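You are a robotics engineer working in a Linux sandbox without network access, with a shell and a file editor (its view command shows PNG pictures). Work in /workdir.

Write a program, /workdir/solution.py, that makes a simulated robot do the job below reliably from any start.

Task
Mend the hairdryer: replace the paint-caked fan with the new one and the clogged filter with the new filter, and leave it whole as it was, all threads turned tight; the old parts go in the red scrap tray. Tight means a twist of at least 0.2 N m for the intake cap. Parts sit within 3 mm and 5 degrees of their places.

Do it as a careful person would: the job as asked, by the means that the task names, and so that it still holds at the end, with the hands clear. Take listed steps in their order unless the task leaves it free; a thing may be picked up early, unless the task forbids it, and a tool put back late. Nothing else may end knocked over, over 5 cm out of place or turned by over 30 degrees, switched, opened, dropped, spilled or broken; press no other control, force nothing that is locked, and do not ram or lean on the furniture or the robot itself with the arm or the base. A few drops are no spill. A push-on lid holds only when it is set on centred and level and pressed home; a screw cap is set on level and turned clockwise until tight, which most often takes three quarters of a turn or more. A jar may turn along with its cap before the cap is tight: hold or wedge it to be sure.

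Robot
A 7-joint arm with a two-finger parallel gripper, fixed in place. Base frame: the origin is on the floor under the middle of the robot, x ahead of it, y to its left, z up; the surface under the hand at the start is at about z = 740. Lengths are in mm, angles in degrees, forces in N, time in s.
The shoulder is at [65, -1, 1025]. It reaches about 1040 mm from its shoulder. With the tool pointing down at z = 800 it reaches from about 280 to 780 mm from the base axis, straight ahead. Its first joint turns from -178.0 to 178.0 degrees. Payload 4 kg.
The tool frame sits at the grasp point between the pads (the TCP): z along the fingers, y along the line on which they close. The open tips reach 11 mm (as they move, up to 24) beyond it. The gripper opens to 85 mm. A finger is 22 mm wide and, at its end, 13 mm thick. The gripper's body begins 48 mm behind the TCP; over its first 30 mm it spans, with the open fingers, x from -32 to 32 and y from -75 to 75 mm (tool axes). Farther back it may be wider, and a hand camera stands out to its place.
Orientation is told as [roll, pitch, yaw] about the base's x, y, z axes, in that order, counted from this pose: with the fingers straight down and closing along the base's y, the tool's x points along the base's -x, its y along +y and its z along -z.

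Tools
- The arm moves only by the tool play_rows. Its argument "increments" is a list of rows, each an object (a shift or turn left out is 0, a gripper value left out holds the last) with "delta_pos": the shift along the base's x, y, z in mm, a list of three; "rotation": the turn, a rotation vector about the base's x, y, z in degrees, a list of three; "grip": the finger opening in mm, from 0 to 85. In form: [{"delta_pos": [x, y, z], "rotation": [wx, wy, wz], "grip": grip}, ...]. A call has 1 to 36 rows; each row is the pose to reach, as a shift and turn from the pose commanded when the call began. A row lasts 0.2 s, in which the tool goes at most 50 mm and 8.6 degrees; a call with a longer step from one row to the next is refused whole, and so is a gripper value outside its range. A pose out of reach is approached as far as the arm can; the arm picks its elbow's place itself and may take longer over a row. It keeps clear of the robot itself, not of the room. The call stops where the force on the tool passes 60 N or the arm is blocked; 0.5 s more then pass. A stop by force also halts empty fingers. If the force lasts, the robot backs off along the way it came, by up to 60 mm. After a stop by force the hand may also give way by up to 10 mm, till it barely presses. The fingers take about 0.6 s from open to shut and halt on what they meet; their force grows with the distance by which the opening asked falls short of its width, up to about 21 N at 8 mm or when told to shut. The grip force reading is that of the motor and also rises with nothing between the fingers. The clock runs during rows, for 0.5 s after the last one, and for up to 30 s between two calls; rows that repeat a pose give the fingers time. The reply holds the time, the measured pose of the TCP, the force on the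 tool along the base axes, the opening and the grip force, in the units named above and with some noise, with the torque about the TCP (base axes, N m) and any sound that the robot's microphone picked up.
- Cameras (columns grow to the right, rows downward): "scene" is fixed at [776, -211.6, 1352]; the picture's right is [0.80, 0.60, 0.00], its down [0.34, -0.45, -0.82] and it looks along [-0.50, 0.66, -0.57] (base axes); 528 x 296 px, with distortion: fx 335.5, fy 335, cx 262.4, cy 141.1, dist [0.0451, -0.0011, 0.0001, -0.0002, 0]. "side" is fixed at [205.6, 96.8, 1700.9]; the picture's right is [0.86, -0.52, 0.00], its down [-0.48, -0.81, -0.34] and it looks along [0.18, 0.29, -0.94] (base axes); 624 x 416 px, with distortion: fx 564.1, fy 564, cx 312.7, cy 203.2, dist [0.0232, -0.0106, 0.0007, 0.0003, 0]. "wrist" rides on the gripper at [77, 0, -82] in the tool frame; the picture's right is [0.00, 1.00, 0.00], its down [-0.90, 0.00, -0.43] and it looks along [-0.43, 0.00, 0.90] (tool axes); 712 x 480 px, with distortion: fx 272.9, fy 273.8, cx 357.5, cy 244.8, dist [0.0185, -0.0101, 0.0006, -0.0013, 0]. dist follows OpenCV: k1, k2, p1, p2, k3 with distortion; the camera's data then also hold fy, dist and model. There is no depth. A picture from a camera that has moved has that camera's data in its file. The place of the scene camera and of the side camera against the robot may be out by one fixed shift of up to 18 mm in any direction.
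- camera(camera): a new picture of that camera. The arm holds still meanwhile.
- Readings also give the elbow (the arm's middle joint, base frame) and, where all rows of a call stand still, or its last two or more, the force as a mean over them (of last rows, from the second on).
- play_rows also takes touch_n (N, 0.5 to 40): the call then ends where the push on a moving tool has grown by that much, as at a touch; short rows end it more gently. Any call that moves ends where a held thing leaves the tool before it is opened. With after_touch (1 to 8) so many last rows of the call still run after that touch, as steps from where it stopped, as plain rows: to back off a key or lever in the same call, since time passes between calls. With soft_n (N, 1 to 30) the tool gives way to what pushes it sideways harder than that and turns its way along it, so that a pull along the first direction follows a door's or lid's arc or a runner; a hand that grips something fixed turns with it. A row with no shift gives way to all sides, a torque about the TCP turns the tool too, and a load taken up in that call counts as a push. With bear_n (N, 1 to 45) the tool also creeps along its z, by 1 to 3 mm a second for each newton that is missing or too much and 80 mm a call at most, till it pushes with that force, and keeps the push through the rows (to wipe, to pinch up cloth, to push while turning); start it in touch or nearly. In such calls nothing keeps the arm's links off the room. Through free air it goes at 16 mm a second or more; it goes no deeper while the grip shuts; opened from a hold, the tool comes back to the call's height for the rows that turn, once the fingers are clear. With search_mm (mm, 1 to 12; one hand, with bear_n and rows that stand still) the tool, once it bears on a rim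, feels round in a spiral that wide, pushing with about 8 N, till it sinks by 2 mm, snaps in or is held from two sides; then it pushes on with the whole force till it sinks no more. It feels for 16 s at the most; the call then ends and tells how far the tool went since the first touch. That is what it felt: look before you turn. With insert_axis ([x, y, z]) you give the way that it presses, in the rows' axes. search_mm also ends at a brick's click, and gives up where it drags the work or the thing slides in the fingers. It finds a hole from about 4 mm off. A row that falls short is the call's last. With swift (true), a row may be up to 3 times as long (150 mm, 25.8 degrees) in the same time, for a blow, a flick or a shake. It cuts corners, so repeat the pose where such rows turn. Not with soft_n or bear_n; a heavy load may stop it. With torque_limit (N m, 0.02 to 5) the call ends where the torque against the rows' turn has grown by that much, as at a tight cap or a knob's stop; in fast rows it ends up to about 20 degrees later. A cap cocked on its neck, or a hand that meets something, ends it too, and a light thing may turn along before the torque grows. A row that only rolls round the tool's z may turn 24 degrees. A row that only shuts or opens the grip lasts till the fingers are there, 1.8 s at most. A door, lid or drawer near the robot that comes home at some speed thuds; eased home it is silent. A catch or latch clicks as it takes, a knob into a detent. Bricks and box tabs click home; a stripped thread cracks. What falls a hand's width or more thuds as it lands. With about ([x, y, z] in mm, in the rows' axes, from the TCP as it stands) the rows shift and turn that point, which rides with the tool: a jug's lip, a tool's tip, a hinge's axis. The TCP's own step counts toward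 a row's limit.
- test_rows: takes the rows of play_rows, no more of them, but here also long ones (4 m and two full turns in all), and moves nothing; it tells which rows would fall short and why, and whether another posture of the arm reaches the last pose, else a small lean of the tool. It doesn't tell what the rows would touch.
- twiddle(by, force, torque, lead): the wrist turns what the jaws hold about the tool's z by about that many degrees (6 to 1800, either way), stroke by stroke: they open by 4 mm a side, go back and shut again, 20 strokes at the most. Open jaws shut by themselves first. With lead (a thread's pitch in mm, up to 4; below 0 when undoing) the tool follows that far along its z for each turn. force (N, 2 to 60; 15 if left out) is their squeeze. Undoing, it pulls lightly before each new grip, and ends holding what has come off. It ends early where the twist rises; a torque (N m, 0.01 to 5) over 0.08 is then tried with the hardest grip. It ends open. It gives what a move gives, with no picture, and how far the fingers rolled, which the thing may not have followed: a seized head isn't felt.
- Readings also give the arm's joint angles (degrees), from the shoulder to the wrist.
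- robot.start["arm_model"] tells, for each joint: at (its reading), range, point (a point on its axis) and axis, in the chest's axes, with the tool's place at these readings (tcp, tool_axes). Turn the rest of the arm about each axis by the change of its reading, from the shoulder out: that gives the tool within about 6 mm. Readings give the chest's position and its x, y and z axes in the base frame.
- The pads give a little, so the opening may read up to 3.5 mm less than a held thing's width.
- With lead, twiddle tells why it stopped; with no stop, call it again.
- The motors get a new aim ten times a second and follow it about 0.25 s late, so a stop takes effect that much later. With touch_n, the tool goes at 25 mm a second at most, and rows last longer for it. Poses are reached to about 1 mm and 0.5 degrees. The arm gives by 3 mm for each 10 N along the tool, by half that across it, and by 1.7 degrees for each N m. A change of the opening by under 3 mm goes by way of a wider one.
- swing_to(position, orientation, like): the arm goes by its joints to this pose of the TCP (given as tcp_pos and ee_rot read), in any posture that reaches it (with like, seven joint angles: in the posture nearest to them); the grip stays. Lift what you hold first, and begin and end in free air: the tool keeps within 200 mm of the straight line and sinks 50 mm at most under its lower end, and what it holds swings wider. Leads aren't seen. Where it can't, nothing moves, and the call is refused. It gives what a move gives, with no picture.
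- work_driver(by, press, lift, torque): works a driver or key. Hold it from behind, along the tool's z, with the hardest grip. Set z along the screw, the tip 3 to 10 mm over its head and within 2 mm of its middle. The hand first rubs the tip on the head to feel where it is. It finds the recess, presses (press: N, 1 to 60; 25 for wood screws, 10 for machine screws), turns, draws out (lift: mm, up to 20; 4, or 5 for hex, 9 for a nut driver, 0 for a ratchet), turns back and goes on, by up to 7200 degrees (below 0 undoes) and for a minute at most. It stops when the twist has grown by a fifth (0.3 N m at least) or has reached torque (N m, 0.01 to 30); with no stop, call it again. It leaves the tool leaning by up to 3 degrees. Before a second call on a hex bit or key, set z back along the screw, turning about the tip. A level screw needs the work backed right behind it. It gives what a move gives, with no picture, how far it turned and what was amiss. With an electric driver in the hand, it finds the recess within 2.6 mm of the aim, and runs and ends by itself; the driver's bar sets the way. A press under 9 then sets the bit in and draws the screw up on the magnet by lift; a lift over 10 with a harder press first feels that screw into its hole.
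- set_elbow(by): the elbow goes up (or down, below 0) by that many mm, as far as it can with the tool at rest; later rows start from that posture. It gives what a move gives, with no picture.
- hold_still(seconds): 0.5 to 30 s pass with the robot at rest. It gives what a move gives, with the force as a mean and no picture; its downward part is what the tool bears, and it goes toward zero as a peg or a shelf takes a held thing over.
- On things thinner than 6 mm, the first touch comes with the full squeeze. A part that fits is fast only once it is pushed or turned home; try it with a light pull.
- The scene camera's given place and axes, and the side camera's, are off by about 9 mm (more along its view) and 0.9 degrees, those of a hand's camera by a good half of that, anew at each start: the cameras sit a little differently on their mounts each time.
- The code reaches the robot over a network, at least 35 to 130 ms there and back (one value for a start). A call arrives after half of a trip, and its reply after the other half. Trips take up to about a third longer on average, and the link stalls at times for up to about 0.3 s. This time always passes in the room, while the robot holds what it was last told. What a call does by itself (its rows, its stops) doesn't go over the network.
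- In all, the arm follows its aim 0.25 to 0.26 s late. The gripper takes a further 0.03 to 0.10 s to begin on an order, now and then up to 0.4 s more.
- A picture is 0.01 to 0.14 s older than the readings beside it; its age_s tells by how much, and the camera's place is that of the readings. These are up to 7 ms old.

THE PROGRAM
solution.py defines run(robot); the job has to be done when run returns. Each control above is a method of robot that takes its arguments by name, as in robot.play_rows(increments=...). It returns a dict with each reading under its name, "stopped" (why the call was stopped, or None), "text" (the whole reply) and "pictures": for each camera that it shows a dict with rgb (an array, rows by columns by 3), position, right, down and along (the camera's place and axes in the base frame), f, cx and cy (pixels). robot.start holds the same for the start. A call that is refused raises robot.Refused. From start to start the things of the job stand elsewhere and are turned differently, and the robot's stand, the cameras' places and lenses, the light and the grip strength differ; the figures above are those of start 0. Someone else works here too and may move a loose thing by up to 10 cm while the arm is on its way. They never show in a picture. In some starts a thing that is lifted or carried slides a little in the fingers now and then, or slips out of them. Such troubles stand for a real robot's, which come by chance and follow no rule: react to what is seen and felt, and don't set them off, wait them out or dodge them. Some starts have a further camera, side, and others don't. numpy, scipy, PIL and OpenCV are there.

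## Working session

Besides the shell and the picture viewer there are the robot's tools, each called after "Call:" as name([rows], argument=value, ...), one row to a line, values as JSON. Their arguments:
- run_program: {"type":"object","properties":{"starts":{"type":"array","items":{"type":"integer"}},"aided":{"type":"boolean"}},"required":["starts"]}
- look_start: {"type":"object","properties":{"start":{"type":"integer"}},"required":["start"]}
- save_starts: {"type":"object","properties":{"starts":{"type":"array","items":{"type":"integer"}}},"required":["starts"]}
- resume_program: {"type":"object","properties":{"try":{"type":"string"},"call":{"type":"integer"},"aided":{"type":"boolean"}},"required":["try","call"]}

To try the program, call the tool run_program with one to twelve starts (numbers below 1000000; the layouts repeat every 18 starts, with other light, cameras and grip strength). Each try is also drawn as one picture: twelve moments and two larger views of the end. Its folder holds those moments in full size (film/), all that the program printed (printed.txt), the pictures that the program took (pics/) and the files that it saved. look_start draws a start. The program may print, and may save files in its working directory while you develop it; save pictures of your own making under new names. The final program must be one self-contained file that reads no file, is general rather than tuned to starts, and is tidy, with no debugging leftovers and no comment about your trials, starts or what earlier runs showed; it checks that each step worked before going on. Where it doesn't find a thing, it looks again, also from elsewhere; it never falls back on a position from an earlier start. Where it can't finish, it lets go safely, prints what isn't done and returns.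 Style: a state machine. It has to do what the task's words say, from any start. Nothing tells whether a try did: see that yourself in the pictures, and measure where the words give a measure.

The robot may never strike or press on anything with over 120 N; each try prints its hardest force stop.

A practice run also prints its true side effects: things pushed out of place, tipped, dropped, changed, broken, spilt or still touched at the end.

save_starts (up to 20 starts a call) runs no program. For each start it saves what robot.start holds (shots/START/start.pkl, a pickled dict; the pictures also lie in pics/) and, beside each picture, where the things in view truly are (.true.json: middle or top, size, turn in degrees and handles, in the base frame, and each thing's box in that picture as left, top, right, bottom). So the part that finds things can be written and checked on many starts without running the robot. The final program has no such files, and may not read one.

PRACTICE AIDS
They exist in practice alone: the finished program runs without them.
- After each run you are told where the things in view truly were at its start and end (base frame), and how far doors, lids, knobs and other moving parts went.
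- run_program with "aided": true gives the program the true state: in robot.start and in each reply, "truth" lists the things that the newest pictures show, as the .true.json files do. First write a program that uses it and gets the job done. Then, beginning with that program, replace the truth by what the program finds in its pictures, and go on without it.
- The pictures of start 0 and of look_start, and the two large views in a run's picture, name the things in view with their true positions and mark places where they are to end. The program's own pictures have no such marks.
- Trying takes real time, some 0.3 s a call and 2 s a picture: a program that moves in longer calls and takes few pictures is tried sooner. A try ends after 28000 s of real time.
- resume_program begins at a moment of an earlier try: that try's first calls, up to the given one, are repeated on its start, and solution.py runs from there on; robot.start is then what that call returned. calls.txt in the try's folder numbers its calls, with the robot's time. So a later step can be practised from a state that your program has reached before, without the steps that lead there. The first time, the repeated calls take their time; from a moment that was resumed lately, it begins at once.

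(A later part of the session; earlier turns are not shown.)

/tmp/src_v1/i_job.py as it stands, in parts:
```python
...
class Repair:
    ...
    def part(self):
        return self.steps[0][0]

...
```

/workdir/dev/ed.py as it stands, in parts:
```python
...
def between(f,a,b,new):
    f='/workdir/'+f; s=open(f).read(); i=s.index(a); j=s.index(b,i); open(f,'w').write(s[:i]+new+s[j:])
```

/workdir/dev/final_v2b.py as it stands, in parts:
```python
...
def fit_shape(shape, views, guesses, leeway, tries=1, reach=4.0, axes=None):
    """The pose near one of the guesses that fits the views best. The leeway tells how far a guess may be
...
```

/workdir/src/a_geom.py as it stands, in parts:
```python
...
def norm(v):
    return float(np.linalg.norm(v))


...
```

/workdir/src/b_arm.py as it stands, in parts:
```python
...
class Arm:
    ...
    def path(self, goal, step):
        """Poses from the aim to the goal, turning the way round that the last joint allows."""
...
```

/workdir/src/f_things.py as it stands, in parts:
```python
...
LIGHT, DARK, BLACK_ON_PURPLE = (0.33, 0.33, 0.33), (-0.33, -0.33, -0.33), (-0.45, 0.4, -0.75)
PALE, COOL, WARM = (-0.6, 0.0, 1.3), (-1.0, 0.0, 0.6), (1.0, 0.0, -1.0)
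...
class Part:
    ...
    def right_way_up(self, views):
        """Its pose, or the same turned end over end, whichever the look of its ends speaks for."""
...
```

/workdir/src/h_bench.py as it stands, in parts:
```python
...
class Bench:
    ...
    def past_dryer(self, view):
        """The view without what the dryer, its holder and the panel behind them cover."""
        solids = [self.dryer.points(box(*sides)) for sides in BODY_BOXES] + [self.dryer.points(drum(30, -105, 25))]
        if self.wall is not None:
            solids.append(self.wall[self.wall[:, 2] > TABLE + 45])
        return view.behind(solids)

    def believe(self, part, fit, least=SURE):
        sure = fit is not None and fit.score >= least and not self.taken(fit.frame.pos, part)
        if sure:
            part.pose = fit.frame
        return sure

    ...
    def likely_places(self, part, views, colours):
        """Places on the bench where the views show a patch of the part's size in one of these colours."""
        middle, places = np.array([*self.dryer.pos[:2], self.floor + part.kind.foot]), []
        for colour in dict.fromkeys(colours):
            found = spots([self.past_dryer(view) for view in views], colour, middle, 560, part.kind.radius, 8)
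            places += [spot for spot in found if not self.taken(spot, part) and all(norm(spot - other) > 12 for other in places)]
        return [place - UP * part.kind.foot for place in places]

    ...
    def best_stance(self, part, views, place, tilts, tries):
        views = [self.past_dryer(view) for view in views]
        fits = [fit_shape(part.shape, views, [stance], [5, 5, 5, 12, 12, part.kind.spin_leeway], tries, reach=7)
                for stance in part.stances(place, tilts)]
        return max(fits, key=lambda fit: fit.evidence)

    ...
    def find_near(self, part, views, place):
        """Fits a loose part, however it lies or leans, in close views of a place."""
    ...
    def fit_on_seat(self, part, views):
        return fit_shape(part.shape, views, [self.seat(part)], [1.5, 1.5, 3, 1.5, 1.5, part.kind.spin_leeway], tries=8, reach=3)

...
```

```bash
cd /workdir; cat src/e_fit.py src/f_things.py src/g_find.py
```

```text
# ---------------------------------------------------------------- fitting shapes to edges

def circle(radius, height, count=48):
    angles = np.linspace(0, 2 * np.pi, count, endpoint=False)
    return np.column_stack([radius * np.cos(angles), radius * np.sin(angles), np.full(count, float(height))])


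def drum(radius, low, high, top_radius=None):
    return np.vstack([circle(radius, low), circle(top_radius or radius, high)])


def box(xs, ys, zs):
    return np.array(list(itertools.product(xs, ys, zs)), float)


class Outline:
    """The convex outline of some corners in a picture."""

    def __init__(self, pixels):
        order = cv2.convexHull(pixels.astype(np.float32), returnPoints=False)[:, 0]
        self.order = np.append(order, order[0])
        self.corners = pixels[self.order]
        sides = np.diff(self.corners, axis=0)
        self.lengths = np.maximum(np.linalg.norm(sides, axis=1), 1e-6)
        self.normals = sides[:, ::-1] * [1, -1] / self.lengths[:, None]

    def covers(self, pixels, margin):
        offsets = np.sum(self.corners[:-1] * self.normals, axis=1)
        return np.all(pixels @ self.normals.T < offsets + margin, axis=1)

    def spread(self, points, spacing):
        """Evenly spaced places between the corners' points, and the outward direction at each."""
        ends = np.concatenate([[0], np.cumsum(self.lengths)])
        places = np.arange(spacing / 2, ends[-1], spacing)
        side = np.searchsorted(ends, places) - 1
        share = ((places - ends[side]) / self.lengths[side])[:, None]
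        return points[self.order[side]] * (1 - share) + points[self.order[side + 1]] * share, self.normals[side]


@dataclass(frozen=True)
class Layer:
    """Convex solids whose common outline shows as an edge. The cue is the colour step from outside
    to inside, or None for any step. A marking lies on a face that looks up (1) or down (-1)."""
    solids: list
    cue: tuple = None
    marking: int = 0
    shows: bool = True


def visible_edges(layers, frame, view, spacing):
    """Points of the shape on edges that the view shows, their normals and their cues. Earlier layers hide later ones."""
    eye = frame.local(view.frame.pos)
    hiding, found = [], [(np.zeros((0, 3)), np.zeros((0, 2)), np.zeros((0, 3)))]
    for layer in layers:
        if layer.marking and layer.marking * (eye[2] - layer.solids[0][0, 2]) < 0.3 * norm(eye):
            continue
        outlines = [Outline(view.project(frame.points(solid))) for solid in layer.solids]
        for solid, outline in zip(layer.solids if layer.shows else (), outlines):
            points, normals = outline.spread(solid, spacing)
            pixels = view.project(frame.points(points))
            free = view.shows(pixels)
            for other in hiding + [o for o in outlines if o is not outline] + view.blind:
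                free &= ~other.covers(pixels + normals, 1.0)
            found.append((points[free], normals[free], np.tile(layer.cue or (0, 0, 0), (free.sum(), 1))))
        if not layer.marking:
            hiding += outlines
    return [np.vstack(column) for column in zip(*found)]


def nearest_edges(view, pixels, normals, cues, reach):
    """How far along each normal the picture has a fitting edge, and how clear that is, from 0 to 1."""
    steps = np.arange(-np.ceil(2 * reach) - 3, np.ceil(2 * reach) + 4) / 2
    colours = sample(view.smooth, pixels[:, None] + steps[None, :, None] * normals[:, None])
    changes = colours[:, :-4] - colours[:, 4:]
    strength = np.where(cues.any(axis=1)[:, None], np.einsum("nsc,nc->ns", changes, cues),
                        np.linalg.norm(changes, axis=2) / np.sqrt(3))
    strength /= 0.09 * colours.mean(axis=(1, 2))[:, None] + 4
    before, here, after = strength[:, :-2], strength[:, 1:-1], strength[:, 2:]
    offsets = steps[3:-3] + 0.25 * (before - after) / np.minimum(before - 2 * here + after, -1e-6)
    peaks = np.where((here >= before) & (here > after), np.maximum(here, 0), 0)
    best = np.argmax(np.sqrt(peaks) * np.exp(-(steps[3:-3] / reach) ** 2), axis=1)
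    rows = np.arange(len(best))
    return np.clip(offsets[rows, best], -reach - 1, reach + 1), np.minimum(peaks[rows, best], 1.0) ** 2


@dataclass(frozen=True)
class Fit:
    frame: Frame
    score: float        # the share of the shape's edges that the pictures show
    count: int          # how many places on its edges were in sight
    change: np.ndarray

    @property
    def evidence(self):
        """For choosing between poses that show different amounts of edge."""
        return self.count * (self.score - 0.35)


def refine(shape, views, guess, leeway, axes, change, reaches, spacing):
    """Moves a shape, in a few rounds of shrinking reach, till its edges lie on the pictures' edges."""
    axes = guess.axes if axes is None else axes

    def moved(by):
        return Frame(guess.pos + axes @ by[:3], turn(axes @ by[3:]) @ guess.axes)

    for reach_mm in reaches:
        prior = np.diag(1 / (np.square(leeway) + 0.5 * change ** 2))
        frame, probes = moved(change), [moved(change + 0.01 * step) for step in np.eye(6)]
        left, right, hits = prior.copy(), -prior @ change, np.zeros(0)
        for view in views:
            depth = view.frame.local(frame.pos)[2]
            points, normals, cues = visible_edges(shape if depth > 50 else [], frame, view, spacing)
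            if len(points) == 0:
                continue
            reach = max(1.8, reach_mm * view.focal[0] / depth)
            pixels = view.project(frame.points(points))
            offsets, clear = nearest_edges(view, pixels, normals, cues, reach)
            slopes = 100 * np.sum((view.project([p.points(points) for p in probes]) - pixels) * normals, axis=2)
            weights = np.sqrt(1.5 * spacing / len(points)) * clear / (1 + (offsets / (0.3 * reach)) ** 2)
            left += slopes * weights @ slopes.T
            right += slopes @ (weights * offsets)
            hits = np.append(hits, clear * np.exp(-offsets ** 2))
        change = change + np.linalg.solve(left, right)
    return Fit(moved(change), hits.sum() / max(len(hits), 100 / spacing), len(hits), change)


def fit_shape(shape, views, guesses, leeway, tries=1, reach=4.0, axes=None):
    """The pose near one of the guesses that fits the views best. The leeway tells how far a guess may be
    off, along and about the axes (its own, if none are given); each guess is tried from several places spread
    over it. Close-set markings can be mistaken for each other, so a shape with them is also tried from its outline."""
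    starts = leeway * (2 * ((np.arange(tries)[:, None] * np.sqrt([2, 3, 5, 7, 11, 13]) + 0.5) % 1) - 1)
    outline = [layer for layer in shape if not layer.marking]
    rough = []
    for guess, start, variant in itertools.product(guesses, starts, [shape, outline][:1 + (len(shape) - len(outline) > 1)]):
        change = refine(variant, views, guess, leeway, axes, start, (reach, reach, reach / 2), 5.0).change
        rough.append((refine(shape, views, guess, leeway, axes, change, (1.2, 0.8), 5.0), guess))
    rough.sort(key=lambda pair: -pair[0].score)
    return max((refine(shape, views, guess, leeway, axes, fit.change, (2.0, 1.5, 1.0, 0.8, 0.8), 2.5)
                for fit, guess in rough[:2]), key=lambda fit: fit.score)


# ---------------------------------------------------------------- the things and their measures

TABLE = 740.0
BOARD_THICKNESS = 6.0
DRYER_HEIGHT = 154.2            # from the board to the middle of the cap, with the dryer in its holder
THREAD_PITCH = 3.0
CAP_TORQUE = 0.32
RELEASE = 10.0                  # how much wider than a part the fingers open to let it go
MOST_LEAN = 48.0                # of the tool, from pointing straight down
CAMERA_PLACE = (77, 0, -82)     # in the tool's frame
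SURE, SURE_AT_FIRST_SIGHT = 0.42, 0.48      # the least scores of fits that are believed
CLEAR = 0.62                                # the score beyond which no better fit is sought

SEATING_TWISTS = (0, 0, 0, 12, -12, 24, -24, 0)     # one for each try at fitting a part; they matter to the fan alone

YELLOW, PURPLE, RED = (0.5, 0.5, -1.0), (0.3, -1.0, 0.7), (1.0, -0.5, -0.5)
LIGHT, DARK, BLACK_ON_PURPLE = (0.33, 0.33, 0.33), (-0.33, -0.33, -0.33), (-0.45, 0.4, -0.75)
PALE, COOL, WARM = (-0.6, 0.0, 1.3), (-1.0, 0.0, 0.6), (1.0, 0.0, -1.0)


def fan_shape(cue):
    blade = box((6, 19), (-6.7, 6.7), (-0.55, 0.55)) @ turn(36 * X).T - 6.8 * UP
    return [Layer([drum(7, -12, 13)] + [blade @ turn(UP * angle).T for angle in range(0, 360, 60)], cue)]


def handle_solid():
    section = circle(1, 0, 16)[:, [2, 0, 1]]
    section = np.sign(section) * np.abs(section) ** 0.6 * [0, 11.8, 18.1] - 52.3 * UP
    return np.vstack([section + 20 * X, section + 80 * X])


def hand_solids(opening):
    """Fingers, knuckles and palm, in the tool's frame."""
    tip, solids = finger_reach(opening), [box((-30, 30), (-36, 36), (-52, -70))]
    for side in (-1, 1):
        pad = side * opening / 2
        solids += [np.vstack([box((-11, 11), (pad, pad + 8 * side), (tip - 1,)),
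                              box((-11, 11), (pad, pad + 17 * side), (tip - 14, tip - 40))]),
                   np.vstack([box((-14, 14), (pad + 2 * side, pad + 32 * side), (tip - 42,)),
                              box((-14, 14), (12 * side, 75 * side), (-60,))])]
    return solids


def finger_reach(opening):
    return 24 - 13 * (np.clip(opening, 0, 85) / 85) ** 2.2


def hand_balls(opening):
    """Balls (x, y, z, radius) that enclose the hand, its camera and the wrist."""
    tip, pad = finger_reach(opening), opening / 2
    balls = [(0, 0, -80, 36), (84, 0, -96, 25), (-42, 0, -120, 20)] + [(0, 0, z, 44) for z in range(-300, -100, 45)]
    for side in (-1, 1):
        balls += [(x, side * (pad + 6.5), tip - back, 7.5) for x in (-4.5, 4.5) for back in (6.5, 18, 30)]
        balls += [(0, side * (47 + 0.17 * opening), z, 15) for z in (-48, -72)]
        balls += [(0, side * (pad + 14), tip - 48, 17), (58, side * 28, -150, 28)]
    return np.array(balls, float)


def block(xs, ys, zs, spacing=6.0):
    """Points that fill a box."""
    return box(*(np.linspace(low, high, int(np.ceil((high - low) / spacing)) + 1) for low, high in (xs, ys, zs)))


def post(radius, low, high):
    """Points that fill a drum."""
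    return np.vstack([circle(r, z, int(r) + 3) for r in np.arange(radius, 0, -7) for z in np.linspace(low, high, int((high - low) / 6) + 2)])


CAP_SHAPE = ([Layer([circle(radius, 24.7)], None, 1) for radius in (25.0, 21.12, 17.8, 13.62, 10.34, 6.21)]
             + [Layer([drum(28.63, -23.9, 24.7)], DARK)])
FILTER_SHAPE = [Layer([circle(21.45, 18.8)], DARK, 1), Layer([drum(24, 13.7, 18.8)]),
                Layer([drum(22.9, -15.45, 13.7)]), Layer([drum(24.15, -17.9, -15.45)])]
CLOGGED_SHAPE = [Layer([drum(24, -17.9, 18.8)])]
BOARD_HALF = np.array([125.0, 270.0])
BOARD_SHAPE = [Layer([box(*np.outer(BOARD_HALF, (-1, 1)), (-3, 0))], WARM)]
TRAY_SHAPE = [Layer([box((-55, 55), (-80, 80), (2, 22))], RED)]
TRAY_BULK = np.vstack([block(xs, ys, (0, 22)) for side in (-1, 1)
                       for xs, ys in ((sorted((50 * side, 55 * side)), (-80, 80)), ((-55, 55), sorted((75 * side, 80 * side))))])

# The dryer's frame lies in the middle of its screwed-on cap, with x along the handle.
BODY_SHAPE = [Layer([drum(20.8, -14.1, -13.6)], LIGHT), Layer([drum(24.5, -24.3, -16.7)], BLACK_ON_PURPLE),
              Layer([np.vstack([drum(28.9, -67, -24.3), circle(25.5, -82.5)]), handle_solid()], PURPLE)]
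BODY_BOXES = [((-54, 108), (-51, 51), (-155, -138)), ((-42, 42), (-42, 42), (-138, -105)),
              ((35, 75), (-32, 32), (-138, -38)), ((20, 142), (-24, 36), (-80, -28))]
BODY_BULK = np.vstack([post(30, -105, -14)] + [block(*sides) for sides in BODY_BOXES])


@dataclass(frozen=True)
class Kind:
    """What the parts of one sort share. Heights count along the part's axis from its frame."""
    radius: float
    foot: float
    top: float
    width: float        # where the fingers close on it when it stands
    hold: float         # height of that place
    depth: float        # how far beyond the TCP that place lies
    girth: float        # where the fingers close on it when it has fallen over
    waist: float        # height of that place
    lying: float        # its tilt when it lies on its side
    seat: float         # height of its frame in the dryer's when it is fitted
    slack: float        # how far over its seat it may seem to be when it is fitted
    entry: float        # how far over its seat it first can meet the dryer
    thread: float = 0   # how far over its seat its thread may hold it up
    spin_step: int = 15

    @property
    def spin_leeway(self):
        return 30 if self is FAN else 0.01


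CAP = Kind(radius=29, foot=24.3, top=24.7, width=58, hold=4, depth=0, girth=58, waist=0, lying=90,
           seat=0, slack=1.6, entry=47, thread=8)
FILTER = Kind(radius=24, foot=18.5, top=18.8, width=48, hold=5, depth=6, girth=47, waist=0, lying=90,
              seat=2.4, slack=1.1, entry=17)
FAN = Kind(radius=20, foot=12, top=13, width=14, hold=7.5, depth=17.5, girth=38, waist=-6.8, lying=124,
           seat=2.3, slack=2.6, entry=13, spin_step=60)     # its shaft has six sides


def grille_shows(view, frame, facing):
    """Above 0 if the cap's rings are seen on the frame's top. The less it faces the view, the fewer can be made out."""
    return refine(CAP_SHAPE[:-1], [view], frame, [0.5] * 6, None, np.zeros(6), (1.0, 0.8), 2.5).score - 0.3 - 0.28 * facing


def mesh_shows(view, frame, _):
    """Above 0 if the frame's top is about as bright as its rim; the new filter's open end is much darker."""
    middle, rim = (np.median(sample(view.smooth, view.project(frame.points(circle(r, FILTER.top))))) for r in (10, 22.7))
    return middle / max(rim, 1) - 0.68


@dataclass(eq=False)
class Part:
    name: str
    kind: Kind
    shape: list
    colour: tuple           # how it stands out from the bench, as weights of the logarithms of red, green and blue
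    top_shows: object = None    # tells its top from its foot, where its outline doesn't
    scrap: bool = False
    pose: Frame = None      # where it was last seen; None while it is held or lost
    fitted: bool = False

    @property
    def solids(self):
        return [solid for layer in self.shape if not layer.marking for solid in layer.solids]

    @property
    def bulk(self):
        return self.pose.points(post(self.kind.radius, -self.kind.foot, self.kind.top))

    def lowest(self, pose):
        return pose.points(np.vstack(self.solids))[:, 2].min()

    def stances(self, place, tilts=()):
        """It upright, upside down, and at these tilts to all sides, on a surface at this place."""
        turns = [np.eye(3), turn(180 * Y)] + [turn(UP * way) @ turn(Y * tilt) for tilt in tilts for way in range(0, 360, 36)]
        return [Frame(place - UP * self.lowest(Frame(np.zeros(3), axes)), axes) for axes in turns]

    def right_way_up(self, views):
        """Its pose, or the same turned end over end, whichever the look of its ends speaks for."""
        flipped, vote = self.pose.nudged([0, 0, self.kind.top - self.kind.foot, 0, 180, 0]), 0.0
        for view, (sign, pose) in itertools.product(views, ((1, self.pose), (-1, flipped))):
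            facing = np.dot(unit(view.frame.pos - pose.pos), pose.z)
            if self.top_shows and facing > 0.35:
                vote += sign * facing * self.top_shows(view, pose, facing)
        return self.pose if vote >= 0 else flipped


def fallen(pose):
    return angle_between(pose.z, UP) > 35


def raised(shape, height):
    return [Layer([solid + UP * height for solid in layer.solids], layer.cue, layer.marking) for layer in shape]


# ---------------------------------------------------------------- searching pictures

class Plan:
    """A level square seen from above, onto which pictures are laid."""

    def __init__(self, middle, half, cell):
        steps = np.arange(-half, half + cell, cell)
        self.cell = cell
        self.points = np.stack([*np.meshgrid(steps, steps), np.zeros((len(steps),) * 2)], axis=-1) + middle

    def lay(self, views, measure):
        """The mean of a measure of colour over the views, and how many of them show each cell."""
        total, count = 0.0, 0.0
        for view in views:
            pixels = view.project(self.points).astype(np.float32)
            free = np.ones(view.rgb.shape[:2], np.float32)
            for outline in view.blind:
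                cv2.fillConvexPoly(free, np.round(outline.corners).astype(np.int32), 0.0)
            shown = cv2.remap(free, pixels, None, cv2.INTER_NEAREST) * (view.frame.local(self.points)[..., 2] > 50)
            total = total + shown * cv2.remap(measure(view.smooth + 8).astype(np.float32), pixels, None, cv2.INTER_LINEAR)
            count = count + shown
        return total / np.maximum(count, 1), count

    def around(self, values, inner, outer):
        """The mean over a ring round each cell."""
        reach = int(outer / self.cell) + 1
        distance = np.hypot(*np.mgrid[-reach:reach + 1, -reach:reach + 1]) * self.cell
        ring = ((distance >= inner) & (distance <= outer)).astype(np.float32)
        return cv2.filter2D(values.astype(np.float32), -1, ring / ring.sum(), borderType=cv2.BORDER_CONSTANT)

    def peaks(self, values, least, count, apart):
        values, found = values.copy(), []
        while len(found) < count and values.max() > least:
            found.append(self.points.reshape(-1, 3)[values.argmax()])
            values[np.linalg.norm(self.points - found[-1], axis=-1) < apart] = least
        return found


def is_green(rgb):
    return (rgb[..., 1] > 1.17 * rgb[..., 0]) & (rgb[..., 1] > 1.06 * rgb[..., 2])


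def is_red(rgb):
    return rgb[..., 0] > 1.7 * np.maximum(rgb[..., 1], rgb[..., 2])


def is_purple(rgb):
    return (rgb[..., 2] > 1.4 * rgb[..., 1]) & (rgb[..., 0] > 1.1 * rgb[..., 1])


def is_wood(rgb):
    warmth = rgb[..., 0] / rgb[..., 2]
    return (warmth > 1.17) & (warmth < 2.0) & (rgb[..., 1] < rgb[..., 0]) & (rgb[..., 1] > rgb[..., 2])


def find_holder(views):
    """The green holder with the purple dryer over it, roughly; None if the views don't show it."""
    low, high = Plan(UP * (TABLE + 25), 1000, 8), Plan(UP * (TABLE + 105), 1000, 8)
    green = low.around(low.lay(views, is_green)[0], 0, 80)
    purple = high.around(high.lay(views, is_purple)[0], 0, 90)
    found = low.peaks(green * (purple > 0.02), 0.08, 1, 100)
    return found[0] if found else None


def spots(views, colour, middle, half, radius, count):
    """Places at the middle's height where a patch of about this radius stands out in this colour."""
    plan = Plan(middle, half, 2.5)
    values, seen = plan.lay(views, lambda rgb: np.log(rgb) @ np.float32(colour))
    weights = seen / len(views)
    inner, outer = (plan.around(weights, *ring) for ring in ((0, 0.85 * radius), (1.3 * radius, 1.9 * radius)))
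    contrast = (plan.around(values * weights, 0, 0.85 * radius) / np.maximum(inner, 1e-3)
                - plan.around(values * weights, 1.3 * radius, 1.9 * radius) / np.maximum(outer, 1e-3))
    return plan.peaks(contrast * np.sqrt(np.maximum(inner, 0)) * (outer > 0.1), 0.04, count, 1.5 * radius)


def find_dryer(views, holder):
    """The closed dryer's frame, from the rings of its cap and then from its handle."""
    top = UP * (TABLE + BOARD_THICKNESS + DRYER_HEIGHT + CAP.top)
    guesses = [Frame.standing(spot - UP * CAP.top) for spot in spots(views, DARK, holder * [1, 1, 0] + top, 130, CAP.radius, 2)]
    cap = fit_shape(CAP_SHAPE, views, guesses, [4, 4, 3, 2, 2, 0.01], tries=8, reach=5) if guesses else None
    if cap is None or cap.score < 0.48:
        raise Trouble("the dryer's cap was not found")
    purple = [sum(np.mean(is_purple(sample(view.smooth, view.project(cap.frame.spun(spin).points(
        block((35, 75), (-8, 8), (-50, -38))))))) for view in views) for spin in range(0, 360, 5)]
    guess = cap.frame.spun(5 * int(np.argmax(purple)))
    return fit_shape(CAP_SHAPE + BODY_SHAPE, views, [guess], [1, 1, 1, 1, 1, 8], reach=2).frame


def find_slab(views, shape, has_colour, middle, floor):
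    """The frame of the tray or the board, at the floor's height and with y along its length; None if it isn't seen."""
    corners = shape[0].solids[0]
    plan = Plan(np.array([*middle[:2], floor + 0.7 * corners[:, 2].max()]), 480, 3)
    patches = cv2.medianBlur(np.uint8(plan.lay(views, has_colour)[0] > 0.45), 7)
    _, labels, stats, _ = cv2.connectedComponentsWithStats(patches)
    fits = []
    for label in 1 + np.flatnonzero(stats[1:, cv2.CC_STAT_AREA] * plan.cell ** 2 > 0.22 * np.prod(np.ptp(corners, axis=0)[:2])):
        centre, _, angle = cv2.minAreaRect(np.float32(plan.points[labels == label][:, :2]))
        guesses = [Frame.standing([*centre, floor], UP, angle + quarter) for quarter in (0, 90)]
        fits.append(fit_shape(shape, views, guesses, [20, 20, 0.5, 0.1, 0.1, 10], tries=5, reach=14))
    best = max(fits, key=lambda fit: fit.score, default=None)
    return best.frame if best and best.score > 0.35 else None


def find_wall(points, dryer):
    """The corners of a sloping or upright panel beside the work, from spots that stand high; None if there is none."""
    distance = np.linalg.norm((points - dryer.pos)[:, :2], axis=1)
    points = points[(points[:, 2] > TABLE + 35) & (points[:, 2] < TABLE + 400) & (distance > 150) & (distance < 550)]
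    if len(points) < 20:
        return None
    triples = points[np.random.default_rng(0).integers(len(points), size=(400, 3))]
    normals = np.cross(triples[:, 1] - triples[:, 0], triples[:, 2] - triples[:, 0])
    lengths = np.linalg.norm(normals, axis=1, keepdims=True)
    near = np.abs(np.einsum("tpi,ti->tp", points - triples[:, :1], normals)) < 3 * lengths
    near &= np.abs(normals[:, 2:]) < 0.9 * lengths
    points = points[near[near.sum(axis=1).argmax()]]
    if len(points) < 20:
        return None
    middle = points.mean(axis=0)
    normal = np.linalg.svd(points - middle, full_matrices=False)[2][2]
    across = unit(np.cross(normal, UP))
    slope = unit(UP - normal * normal[2])
    frame = Frame(middle, np.column_stack([across, slope, np.cross(across, slope)]))
    local = frame.local(points)
    sides = ((local[:, 0].min() - 35, local[:, 0].max() + 35), ((TABLE - middle[2]) / slope[2], local[:, 1].max() + 130))
    return frame.points(block(*sides, (0, 0), 8.0))
```

```bash
cd /workdir; cat src/a_geom.py src/b_arm.py src/c_view.py src/d_calib.py; cat dev/t35.py dev/mkset.py dev/debug.py dev/inject.py
```

```text
import collections
import contextlib
import copy
import enum
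import itertools
from dataclasses import dataclass

import cv2
import numpy as np
from scipy.optimize import least_squares
from scipy.sparse import coo_matrix
from scipy.sparse.csgraph import connected_components
from scipy.spatial import cKDTree
from scipy.spatial.transform import Rotation

# ---------------------------------------------------------------- geometry

X, Y, UP = np.eye(3)
TOOL_DOWN = np.diag([-1.0, 1.0, -1.0])


class Trouble(Exception):
    """A step did not work; the state machine decides what to do about it."""


class OutOfReach(Trouble):
    pass


def norm(v):
    return float(np.linalg.norm(v))


def unit(v):
    return np.asarray(v, float) / norm(v)


def wrap(angle, period=360.0):
    return (angle + period / 2) % period - period / 2


def turn(vector):
    """Rotation matrix of a rotation vector in degrees."""
    return cv2.Rodrigues(np.radians(np.asarray(vector, float)))[0]


def turn_vector(matrix):
    return Rotation.from_matrix(matrix).as_rotvec(degrees=True)


def angle_between(a, b):
    return float(np.degrees(np.arctan2(norm(np.cross(a, b)), np.dot(a, b))))


def tip_over(start, end):
    """The shortest rotation that takes one direction to another."""
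    axis = np.cross(start, end)
    if norm(axis) < 1e-9:
        return np.eye(3) if np.dot(start, end) > 0 else turn(180 * X)
    return turn(unit(axis) * angle_between(start, end))


def heading(v):
    return float(np.degrees(np.arctan2(v[1], v[0])))


def level(angle):
    return np.array([np.cos(np.radians(angle)), np.sin(np.radians(angle)), 0.0])


@dataclass(frozen=True)
class Frame:
    """A place and three axes (the matrix's columns). A part's z runs from its foot to its top."""
    pos: np.ndarray
    axes: np.ndarray

    @staticmethod
    def standing(pos, up=UP, spin=0.0):
        return Frame(np.asarray(pos, float), tip_over(UP, unit(up)) @ turn(UP * spin))

    @property
    def z(self):
        return self.axes[:, 2]

    def __matmul__(self, other):
        return Frame(self.pos + self.axes @ other.pos, self.axes @ other.axes)

    def inverse(self):
        return Frame(-self.axes.T @ self.pos, self.axes.T)

    def points(self, local):
        return self.pos + np.asarray(local, float) @ self.axes.T

    def local(self, points):
        return (np.asarray(points, float) - self.pos) @ self.axes

    def shifted(self, by):
        return Frame(self.pos + by, self.axes)

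    def along(self, distance):
        return self.shifted(self.z * distance)

    def spun(self, angle):
        return Frame(self.pos, self.axes @ turn(UP * angle))

    def nudged(self, change):
        """Shifted by the first three numbers and turned by the last three, in its own axes."""
        return self @ Frame(np.asarray(change[:3], float), turn(change[3:6]))


ORIGIN = Frame(np.zeros(3), np.eye(3))


# ---------------------------------------------------------------- the arm

class Arm:
    """Moves the tool between frames and keeps track of the pose that was last commanded."""

    WRIST_TURN, WRIST_BEND, LEAST_REACH = 155.0, 112.0, 290.0

    def __init__(self, robot):
        self.robot = robot
        model = robot.start["arm_model"]
        joints = np.array(model["point"])
        self.shoulder = np.array([*joints[0, :2], joints[1, 2]]) + robot.start["chest position"]
        self.upper_arm, self.forearm = norm(joints[3] - joints[1]), norm(joints[5] - joints[3])
        self.tool_length = norm(model["tcp"] - joints[5])
        self.bias = np.zeros(3)
        self.note(robot.start)
        self.aim = self.tool

    def note(self, reply):
        self.reply = reply
        axes = Rotation.from_euler("xyz", reply["ee_rot"], degrees=True).as_matrix() @ TOOL_DOWN
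        self.tool = Frame(reply["tcp_pos"] + self.bias, axes)
        self.opening = reply["gripper_width"]
        return reply

    def bearing(self, pos):
        return heading(pos - self.shoulder)

    def wrist_turn(self, tool):
        """About what the last joint reads in this pose with the elbow up."""
        flat = tip_over(-tool.z, UP) @ tool.axes @ TOOL_DOWN
        return wrap(heading(flat[:, 0]) - self.bearing(tool.pos) + 180)

    def spare_reach(self, tool):
        return self.upper_arm + self.forearm - norm(tool.along(-self.tool_length).pos - self.shoulder)

    def too_near(self, pos):
        return norm((pos - self.shoulder)[:2]) < self.LEAST_REACH

    def wrist_bend(self, tool):
        """The angle between the forearm and the tool in this pose with the elbow up."""
        line = tool.along(-self.tool_length).pos - self.shoulder
        cosine = (norm(line) ** 2 + self.forearm ** 2 - self.upper_arm ** 2) / (2 * norm(line) * self.forearm)
        dip = np.degrees(np.arccos(np.clip(cosine, -1, 1)))
        return angle_between(turn(level(heading(line) + 90) * dip) @ line, tool.z)

    def within_reach(self, tool, pivot=None):
        """The pose, leant outward about the pivot by as much as the arm's length asks."""
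        pivot = tool.pos if pivot is None else pivot
        lean = turn(2.0 * np.cross(level(self.bearing(tool.pos)), UP))
        for _ in range(25):
            if self.spare_reach(tool) >= 18:
                break
            tool = Frame(pivot + lean @ (tool.pos - pivot), lean @ tool.axes)
        return tool

    def path(self, goal, step):
        """Poses from the aim to the goal, turning the way round that the last joint allows."""
        start = self.aim
        last_joint = self.reply["joint angles"][6]
        now = last_joint + wrap(self.wrist_turn(start) - last_joint)
        yaw = now + self.bearing(start.pos) - 180
        swing = self.wrist_turn(goal) + self.bearing(goal.pos) - 180 - yaw
        if abs(wrap(swing)) < 12:
            swing = wrap(swing)
        degrees = abs(swing) + 1.15 * angle_between(start.z, goal.z)
        count = int(max(1, np.ceil(norm(goal.pos - start.pos) / step), np.ceil(degrees / 8)))
        return [Frame(start.pos + (goal.pos - start.pos) * t,
                      Frame.standing(UP, -start.z * (1 - t) - goal.z * t, yaw + swing * t).axes @ TOOL_DOWN)
                for t in np.arange(1, count + 1) / count]

    def play(self, poses, grip=None, **options):
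        """One call. Returns why it stopped, or None."""
        rows = [{"delta_pos": (p.pos - self.aim.pos).tolist(),
                 "rotation": turn_vector(p.axes @ self.aim.axes.T).tolist()} for p in poses]
        if grip is not None:
            rows = [dict(row, grip=float(grip)) for row in rows]
        stopped = self.note(self.robot.play_rows(increments=rows, **options))["stopped"]
        if not stopped:
            self.aim = poses[-1]
        elif "touch_n" in options and norm(poses[-1].pos - self.aim.pos) > 1:
            way = unit(poses[-1].pos - self.aim.pos)
            self.aim = self.aim.shifted(way * np.dot(self.tool.pos - self.aim.pos, way))
        else:
            self.aim = self.tool
        return stopped

    def follow(self, poses, grip=None, **options):
        while poses:
            count = 1
            while count < min(len(poses), 36) and norm(turn_vector(poses[count].axes @ self.aim.axes.T)) < 165:
                count += 1
            stopped = self.play(poses[:count], grip, **options)
            if stopped:
                return stopped
            poses = poses[count:]
        return None

    def move(self, goal, step=35.0, grip=None, **options):
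        """A move through free air."""
        stopped = self.follow(self.path(goal, step), grip, **options)
        if stopped:
            raise Trouble(f"a move was stopped: {stopped}")
        if norm(self.tool.pos - goal.pos) > 10 or angle_between(self.tool.z, goal.z) > 6:
            self.aim = self.tool
            raise OutOfReach("a move fell short")

    def feel(self, shift, push, step):
        """Shifts the tool until the force on it changes by the push. Tells whether it did."""
        count = int(max(1, np.ceil(norm(shift) / step)))
        stopped = self.follow([self.aim.shifted(shift * (i + 1) / count) for i in range(count)], touch_n=push)
        if stopped and "force on the tool changed" not in stopped:
            raise Trouble(f"a careful move was stopped: {stopped}")
        return bool(stopped)

    def line_up(self, goal, tolerance=0.4):
        """Works off what the joints' friction leaves of a small move through free air."""
        for _ in range(4):
            miss, twist = goal.pos - self.tool.pos, turn_vector(goal.axes @ self.tool.axes.T)
            if (norm(miss) <= tolerance and norm(twist) < 0.5) or norm(miss) > 8:
                break
            if self.play([Frame(self.aim.pos + 0.8 * miss, turn(0.7 * twist) @ self.aim.axes)]):
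                raise Trouble("a small correction was stopped")

    def creep(self, start, way, length):
        """Goes along the way from the start till it touches something, steering back onto that line now and then."""
        for stretch in np.diff([0, 3, *np.arange(7, length - 2, 10), length]):
            miss = start.pos - self.tool.pos
            aside = miss - way * np.dot(miss, way)
            if self.feel(way * stretch + 0.7 * aside * (norm(aside) > 0.25), 3.0, 2.0):
                break

    def rim_side(self, way, middle):
        """Presses lightly on what was touched. The torque tells where that lies, aside from the given middle."""
        self.play([self.aim.shifted(way * 3.5)])
        force = np.array(self.reply["force"])
        torque = 1000 * np.array(self.reply["wrist_torque"]) + np.cross(self.tool.pos - middle, force)
        return np.cross(torque, way) / max(-np.dot(force, way), 4.0)

    def untwist(self):
        """From a posture with the elbow far to one side, in which the first joint soon meets its end,
        swings to one with the elbow over the line from the shoulder to the hand."""
        if abs(self.reply["joint angles"][2]) < 50:
            return
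        bearing, climb = self.bearing(self.aim.pos), max(self.shoulder[2] + 85 - self.aim.pos[2], 0)
        goal = Frame(np.array([*(self.shoulder + 420 * level(bearing))[:2], self.aim.pos[2] + climb]),
                     turn(UP * (bearing - 60)) @ TOOL_DOWN)
        if climb > 50:
            self.follow(self.path(self.within_reach(self.aim.shifted(UP * climb)), 35))
        with contextlib.suppress(self.robot.Refused):
            self.note(self.robot.swing_to(position=(goal.pos - self.bias).tolist(), orientation=[0, 0, bearing - 60],
                                          like=[bearing, 15, 0, 80, 0, 85, self.wrist_turn(goal)]))
            self.aim = self.tool if self.reply["stopped"] else goal

    def rest(self, seconds):
        self.note(self.robot.hold_still(seconds=seconds))

    def shift_frame(self, bias):
        """From here on, poses count in a frame that is shifted against the readings."""
        self.aim = self.aim.shifted(bias - self.bias)
        self.bias = bias
        self.note(self.reply)

    def grip(self, opening):
        self.play([self.aim], grip=opening)
        return self.opening

    def twiddle(self, **arguments):
        """Turns what the fingers are round. Returns why it stopped."""
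        self.note(self.robot.twiddle(**arguments))
        self.aim = self.tool
        return self.reply["stopped"] or ""


# ---------------------------------------------------------------- pictures

def grey_gains(rgb):
    """Gains that take a camera's colour cast out, from a picture of a room that is mostly grey."""
    pixels = cv2.blur(rgb, (5, 5)).reshape(-1, 3).astype(np.float32)
    pixels = pixels[(pixels.min(axis=1) > 30) & (pixels.max(axis=1) < 250)]
    return np.median(pixels.mean(axis=1, keepdims=True) / pixels, axis=0) if len(pixels) else np.ones(3, np.float32)


class View:
    """A picture with its camera. Without gains for its colours, it finds its own."""

    def __init__(self, picture, gains=None):
        self.rgb = np.ascontiguousarray(picture["rgb"][..., :3], np.uint8)
        axes = np.column_stack([picture["right"], picture["down"], picture["along"]])
        self.frame = self.given = Frame(np.array(picture["position"], float), Rotation.from_matrix(axes).as_matrix())
        self.focal = np.array([picture["f"], picture.get("fy", picture["f"])], float)
        self.centre = np.array([picture["cx"], picture["cy"]], float)
        self.lens = np.zeros(5)
        if picture.get("dist") is not None:
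            self.lens[:len(picture["dist"][:5])] = picture["dist"][:5]
        self.size = np.array(self.rgb.shape[1::-1])
        self.gains = grey_gains(self.rgb) if gains is None else gains
        self.smooth = cv2.GaussianBlur(self.rgb * self.gains, (0, 0), 0.6)
        self.blind = []

    def project(self, points):
        local = self.frame.local(points)
        slopes = local[..., :2] / np.maximum(local[..., 2:], 1.0)
        x, y = np.moveaxis(np.clip(slopes, -2, 2), -1, 0)
        k1, k2, p1, p2, k3 = self.lens
        r2 = np.minimum(x * x + y * y, 3.0)
        radial = r2 * (k1 + r2 * (k2 + r2 * k3))
        bend = np.stack([x * radial + 2 * p1 * x * y + p2 * (r2 + 2 * x * x),
                         y * radial + p1 * (r2 + 2 * y * y) + 2 * p2 * x * y], -1)
        return (slopes + bend) * self.focal + self.centre

    def slopes(self, pixels):
        """Pixels as x/z and y/z in the camera's axes."""
        matrix = np.array([[self.focal[0], 0, self.centre[0]], [0, self.focal[1], self.centre[1]], [0, 0, 1]])
        return cv2.undistortPoints(np.reshape(pixels, (-1, 1, 2)).astype(float), matrix, self.lens).reshape(-1, 2)

    def behind(self, solids):
        """The same view, blind where these solids stand in it."""
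        view = copy.copy(self)
        ahead = [solid[self.frame.local(solid)[:, 2] > 2] for solid in solids]
        view.blind = self.blind + [Outline(self.project(solid)) for solid in ahead if len(solid) > 3]
        return view

    def shows(self, pixels, margin=2):
        return np.all((pixels >= margin) & (pixels < self.size - 1 - margin), axis=-1)


def sample(image, pixels):
    """Bilinear lookup of a float picture at an array of pixels."""
    x = np.clip(pixels[..., 0], 0, image.shape[1] - 1.001)
    y = np.clip(pixels[..., 1], 0, image.shape[0] - 1.001)
    column, row = x.astype(int), y.astype(int)
    fx, fy = x - column, y - row
    if image.ndim == 3:
        fx, fy = fx[..., None], fy[..., None]
    return ((image[row, column] * (1 - fx) + image[row, column + 1] * fx) * (1 - fy)
            + (image[row + 1, column] * (1 - fx) + image[row + 1, column + 1] * fx) * fy)


# ---------------------------------------------------------------- the hand camera's mount

def match_features(views):
    """Spots seen in two views, as (view, x, y) twice per row."""
    sift = cv2.SIFT_create(nfeatures=2500, contrastThreshold=0.012, enable_precise_upscale=True)
    found = [sift.detectAndCompute(cv2.cvtColor(v.rgb, cv2.COLOR_RGB2GRAY), None) for v in views]
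    rows = []
    for (i, (spots_i, looks_i)), (j, (spots_j, looks_j)) in itertools.combinations(enumerate(found), 2):
        if min(len(spots_i), len(spots_j)) >= 2:
            rows += [(i, *spots_i[a.queryIdx].pt, j, *spots_j[a.trainIdx].pt)
                     for a, b in cv2.BFMatcher().knnMatch(looks_i, looks_j, k=2) if a.distance < 0.75 * b.distance]
    rows = np.unique(np.reshape(rows, (-1, 6)), axis=0)
    return rows[np.linalg.norm(rows[:, 1:3] - rows[:, 4:6], axis=1) > 3]


class Sightings:
    """Pixels in several views, each belonging to a numbered spot in the room."""

    def __init__(self, views, seen, spot):
        self.views, self.view, self.spot = views, seen[:, 0].astype(int), spot
        self.rays = np.ones((len(seen), 3))
        for i in np.unique(self.view):
            self.rays[self.view == i, :2] = views[i].slopes(seen[self.view == i, 1:])
        self.rays /= np.linalg.norm(self.rays, axis=1, keepdims=True)

    def cross(self, correction):
        """Where each spot's rays come nearest, and by how many pixels each ray misses that place."""
        eyes = [v.given @ correction for v in self.views]
        origins = np.array([e.pos for e in eyes])[self.view]
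        rays = np.einsum("nij,nj->ni", np.array([e.axes for e in eyes])[self.view], self.rays)
        across = np.eye(3) - rays[:, :, None] * rays[:, None, :]
        left = np.tile(1e-9 * np.eye(3), (self.spot.max() + 1, 1, 1))
        right = np.zeros((len(left), 3, 1))
        np.add.at(left, self.spot, across)
        np.add.at(right, self.spot, across @ origins[:, :, None])
        points = np.linalg.solve(left, right)[..., 0]
        reach = points[self.spot] - origins
        depth = np.sum(reach * rays, axis=1, keepdims=True)
        misses = np.linalg.norm(reach - depth * rays, axis=1) * self.views[0].focal[0] / np.maximum(depth[:, 0], 60)
        return points, np.where(depth[:, 0] > 60, misses, 50.0)

    def adjust(self, change, scale):
        expected = np.array([10.0, 10.0, 10.0, 1.0, 1.0, 1.0])

        def residuals(x):
            return np.concatenate([self.cross(ORIGIN.nudged(x))[1], 0.3 * scale * x / expected])
        return least_squares(residuals, change, loss="cauchy", f_scale=scale, x_scale=expected, max_nfev=40).x


def calibrate(views):
    """The mount's correction that makes the views agree, and the spots in the room that they share."""
    matches = match_features(views)
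    if len(matches) < 80:
        raise Trouble("the pictures have too little in common")
    pairs = Sightings(views, matches.reshape(-1, 3), np.arange(2 * len(matches)) // 2)
    change = pairs.adjust(pairs.adjust(np.zeros(6), 3.0), 0.8)
    matches = matches[pairs.cross(ORIGIN.nudged(change))[1][::2] < 0.8]
    if len(matches) < 80:
        raise Trouble("too few spots agree between the pictures")
    seen, ends = np.unique(matches.reshape(-1, 3), axis=0, return_inverse=True)
    links = coo_matrix((np.ones(len(matches)), tuple(ends.reshape(-1, 2).T)), shape=(len(seen),) * 2)
    tracks = Sightings(views, seen, connected_components(links, directed=False)[1])
    correction = ORIGIN.nudged(tracks.adjust(tracks.adjust(change, 0.8), 0.35))
    points, misses = tracks.cross(correction)
    return correction, points[np.bincount(tracks.spot, misses > 0.6) == 0]


from mkset import *
import time
for run in RUNS[int(sys.argv[1])::2]:
    R,truth,looks,close=cases(run); b=R.bench
    for part in b.parts:
        if part.name not in close or (len(sys.argv)>2 and part.name not in sys.argv[2]): continue
        t=truth[part.name]; c=np.array(t['centre'])
        for o in b.parts: o.pose=None if o is part or truth[o.name]['centre'][2]<700 else Frame.standing(truth[o.name]['centre'])
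        s=''; first=None; t0=time.process_time(); false=0
        for v in looks:
            pv=b.past_dryer(v); px=v.project(c)[None]
            if not v.shows(px,10)[0] or any(o.covers(px,0)[0] for o in pv.blind): s+=' .'; continue
            pl=[p for p in b.suspects(part,v) if not R.arm.too_near(p)]; k=[i for i,p in enumerate(pl) if norm((p-c)[:2])<35]
            s+=' %s/%d'%(k[0] if k else 'x',len(pl))
            if k and k[0]<2 and first is None: first=pl[k[0]]
        t1=time.process_time(); fits=[]; bl=b.believe; b.believe=lambda p,f,*a:(fits.append(f),bl(p,f,*a))[1]
        ok=b.find_near(part,close[part.name],first if first is not None else np.array([*c[:2],b.floor])); b.believe=bl
        f=fits[0] if fits else None
        print(run[9:],part.name[:9].ljust(9),'z%d t%3d'%(c[2],t['tilt']),'| tilt %3.0f err %.1f s %.2f ev %3.0f'%(angle_between(part.pose.z,UP),norm(part.pose.pos-c),f.score,f.evidence) if ok else '| NOT FOUND','| cpu %.0f %.0f |'%(t1-t0,time.process_time()-t1),s,flush=True)
"""gathers the search and close views of the collect runs"""
from v2 import *
import re
def cases(run):
    R,out,get=views_of(run); L=open(rundir(run)+'/log.txt').read().split('\n'); sec=None; S={}
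    for l in L:
        if l.startswith('## looks'): sec='looks'
        m=re.match(r'## close (.*?) \{',l)
        if m: sec=m.group(1)
        m=re.match(r'(\d+) CAM',l)
        if m and sec: S.setdefault(sec,[]).append([o[0] for o in out].index(int(m.group(1))))
    truth=out[-1][3]; b=R.bench
    for p in b.parts: p.pose=None
    return R,truth,[get(i) for i in S.pop('looks')],{k:[get(i) for i in v] for k,v in S.items()}
RUNS=[os.path.basename(d) for d in sorted(glob.glob('/workdir/runs/030*'))]


# ---- development instrumentation
import time as _t
INJECT=None
def run(robot):
    robot=LogRobot(robot); log=robot.log
    np.set_printoptions(precision=1,suppress=True,linewidth=200)
    R=Repair(robot); g=globals(); fs=g['fit_shape']
    def names(shape):
        b=R.bench
        if shape is TRAY_SHAPE: return 'tray'
        if shape is BOARD_SHAPE: return 'repair board'
        for p in (b.parts if b else []):
            if shape is p.shape: return p.name
        return 'dryer' if shape[-1] is BODY_SHAPE[-1] else '?'
    def show(w,n,f,nv):
        t=robot.truth.get(n)
        log('    fit',w,n,'v%d'%nv,'%.2f'%f.score,f.count,f.frame.pos,'tilt %.1f/%.0f'%(angle_between(f.frame.z,UP),heading(f.frame.z)),'ch',f.change,('TRUE %s %s'%(t['centre'],t['tilt']) if t and 'centre' in t else ''))
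    def fit_logged(shape,views,*a,**k):
        f=fs(shape,views,*a,**k); w=_stack()
        if w!='best_stance' and (f.score>.3 or w!='find_standing'): show(w,names(shape),f,len(views))
        return f
    def _stack():
        import sys; f=sys._getframe(2)
        while f.f_code.co_name.startswith('<'): f=f.f_back
        return f.f_code.co_name
    g['fit_shape']=fit_logged
    bs=Bench.best_stance
    def bs2(b,part,views,*a,**k):
        f=bs(b,part,views,*a,**k)
        if f.score>.3 or len(views)>1: show('stance',part.name,f,len(views))
        return f
    Bench.best_stance=bs2
    for st in State:
        if st is State.DONE: continue
        def wrapit(fn,name):
            def w():
                robot.tag=name+(' '+R.part.name if R.part else ''); log('==',robot.tag,'call',robot.n,'cpu %.0f'%_t.process_time())
                try:
                    if INJECT: INJECT(R,name,log)
                    return fn()
                except BaseException as e:
                    if hasattr(e,'state'): return e.state
                    log('!! ',repr(e)[:300])
                    if not isinstance(e,Trouble):
                        import traceback; log(traceback.format_exc())
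                    raise
            return w
        setattr(R,st.name.lower(),wrapit(getattr(R,st.name.lower()),st.name))
    hs=Bench.height_over_seat
    def h2(b,part,p):
        h=hs(b,part,p); t=f'{h:.1f} off {b.seat(part).local(p.pos)[:2]}'
        if t!=getattr(b,'_t',0): log('    height',t)
        b._t=t; return h
    Bench.height_over_seat=h2
    rs=Arm.rim_side
    def rs2(a,*k):
        v=rs(a,*k); log('    side',v,R.bench.dryer.local(R.bench.dryer.pos+v)[:2]); return v
    Arm.rim_side=rs2
    try: R.run()
    finally: print('calls',robot.n,'pics',len(robot.index),'t',R.arm.reply['clock'],'cpu %.0f'%_t.process_time())


# ---- development fault injection: lets parts fall once each, somewhere on the way after the lift
_dropped=set()
def INJECT(R,state,log):
    if state not in('CARRY','SET_DOWN'): return
    key=(R.part.name,state if R.part is R.bench.cap else '')
    if key in _dropped or R.part.name not in DROP_PARTS or (R.part is R.bench.cap and state=='SET_DOWN' and R.place is Place.DRYER): return
    _dropped.add(key); arm=R.arm; b=R.bench
    rng=np.random.default_rng(int(abs(b.dryer.pos[0])*1000)+len(_dropped))
    if rng.random()>DROP_CHANCE: return
    goal=R.above(b.seat(R.part).spun(R.plan_seating() or 0)@R.held.inverse() if state=='CARRY' else R.plan_placing().tool)
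    top=R.above(arm.aim); t=rng.uniform(*DROP_WHEN)
    if t<1: arm.move(arm.path(top,5)[int(t*len(arm.path(top,5)))],step=25)
    else:
        arm.move(top,step=25); p=arm.path(goal,5); arm.move(p[int((t-1)*len(p))])
    p=arm.aim; arm.move(Frame(p.pos,turn(level(rng.uniform(0,360))*rng.uniform(0,DROP_LEAN))@p.axes))
    arm.grip(min(85,R.width+15)); arm.rest(.5); arm.grip(0)
    log('## dropped',R.part.name,'t %.2f'%t,arm.tool.pos)
    raise Trouble('injected drop of the '+R.part.name)
```

```bash
cd /workdir; cat > /tmp/e.py <<'EOF'
import sys; sys.path.insert(0,'/workdir/dev')
from ed import *
between('src/h_bench.py','    def find_near(self, part, views, place):','    def fit_on_seat(','''    def find_near(self, part, views, place):
        """Fits a loose part, however it lies or leans, in close views of a place; and once more round the best fit."""
        near = [spot for spot in self.likely_places(part, views, [part.colour, DARK, COOL]) if norm(spot - place) < 45]
        fits = [self.best_stance(part, views, spot, (45, 90, 130), 2) for spot in near[:3] or [place]]
        best = max(fits, key=lambda fit: fit.evidence).frame
        fits.append(self.best_stance(part, views, np.array([*best.pos[:2], self.floor]), (45, 90, 130), 4))
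        best = max(fits, key=lambda fit: fit.evidence).frame
        fits.append(fit_shape(part.shape, [self.past_dryer(view) for view in views], [best],
                              [6, 6, 6, 14, 14, part.kind.spin_leeway], tries=20, reach=5))
        fit = max(fits, key=lambda fit: fit.evidence)
        if fit.evidence < 40 or not self.believe(part, fit):
            return False
        part.pose = part.right_way_up(views)
        return True

''')
EOF
cat dev/ed.py; python /tmp/e.py; sed -n '/def find_near/,/def fit_on_seat/p' src/h_bench.py; cat dev/v2.py | head -40
```

```text
def sub(f,a,b,n=1):
    f='/workdir/'+f; s=open(f).read(); assert s.count(a)>=1,(f,a); open(f,'w').write(s.replace(a,b) if n==0 else s.replace(a,b,n))
def between(f,a,b,new):
    f='/workdir/'+f; s=open(f).read(); i=s.index(a); j=s.index(b,i); open(f,'w').write(s[:i]+new+s[j:])
    def find_near(self, part, views, place):
        """Fits a loose part, however it lies or leans, in close views of a place; and once more round the best fit."""
        near = [spot for spot in self.likely_places(part, views, [part.colour, DARK, COOL]) if norm(spot - place) < 45]
        fits = [self.best_stance(part, views, spot, (45, 90, 130), 2) for spot in near[:3] or [place]]
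        best = max(fits, key=lambda fit: fit.evidence).frame
        fits.append(self.best_stance(part, views, np.array([*best.pos[:2], self.floor]), (45, 90, 130), 4))
        best = max(fits, key=lambda fit: fit.evidence).frame
        fits.append(fit_shape(part.shape, [self.past_dryer(view) for view in views], [best],
                              [6, 6, 6, 14, 14, part.kind.spin_leeway], tries=20, reach=5))
        fit = max(fits, key=lambda fit: fit.evidence)
        if fit.evidence < 40 or not self.believe(part, fit):
            return False
        part.pose = part.right_way_up(views)
        return True

    def fit_on_seat(self, part, views):
from replay import *
def surveyed(run):
    rob=Replay(run,14); R=Repair(rob); R.next_step=lambda:State.DONE
    try: R.run()
    except Stop: pass
    return R
def views_of(run):
    """all wrist views of a run, calibrated by its survey"""
    R=surveyed(run)
    out=[]; truth={}; n=0; last=None
    for name,a,r in replies(run):
        if not isinstance(r,dict): continue
        for t in r.get('truth') or []: truth[t['name']]=t
        if 'gripper_width' in r: last=r
        if name!='start': n+=1
        if name=='camera' and 'wrist' in r['pictures']: out.append((n,r,last['gripper_width'],dict(truth),{t['name'] for t in r.get('truth') or []}))
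    def get(i):
        n,r,w,t,seen=out[i]; v=View(withrgb(r)['pictures']['wrist'],R.camera.gains); v.opening=w; v.n=n; v.truth=t; v.seen=seen
        return R.camera.place(v)
    return R,out,get
```

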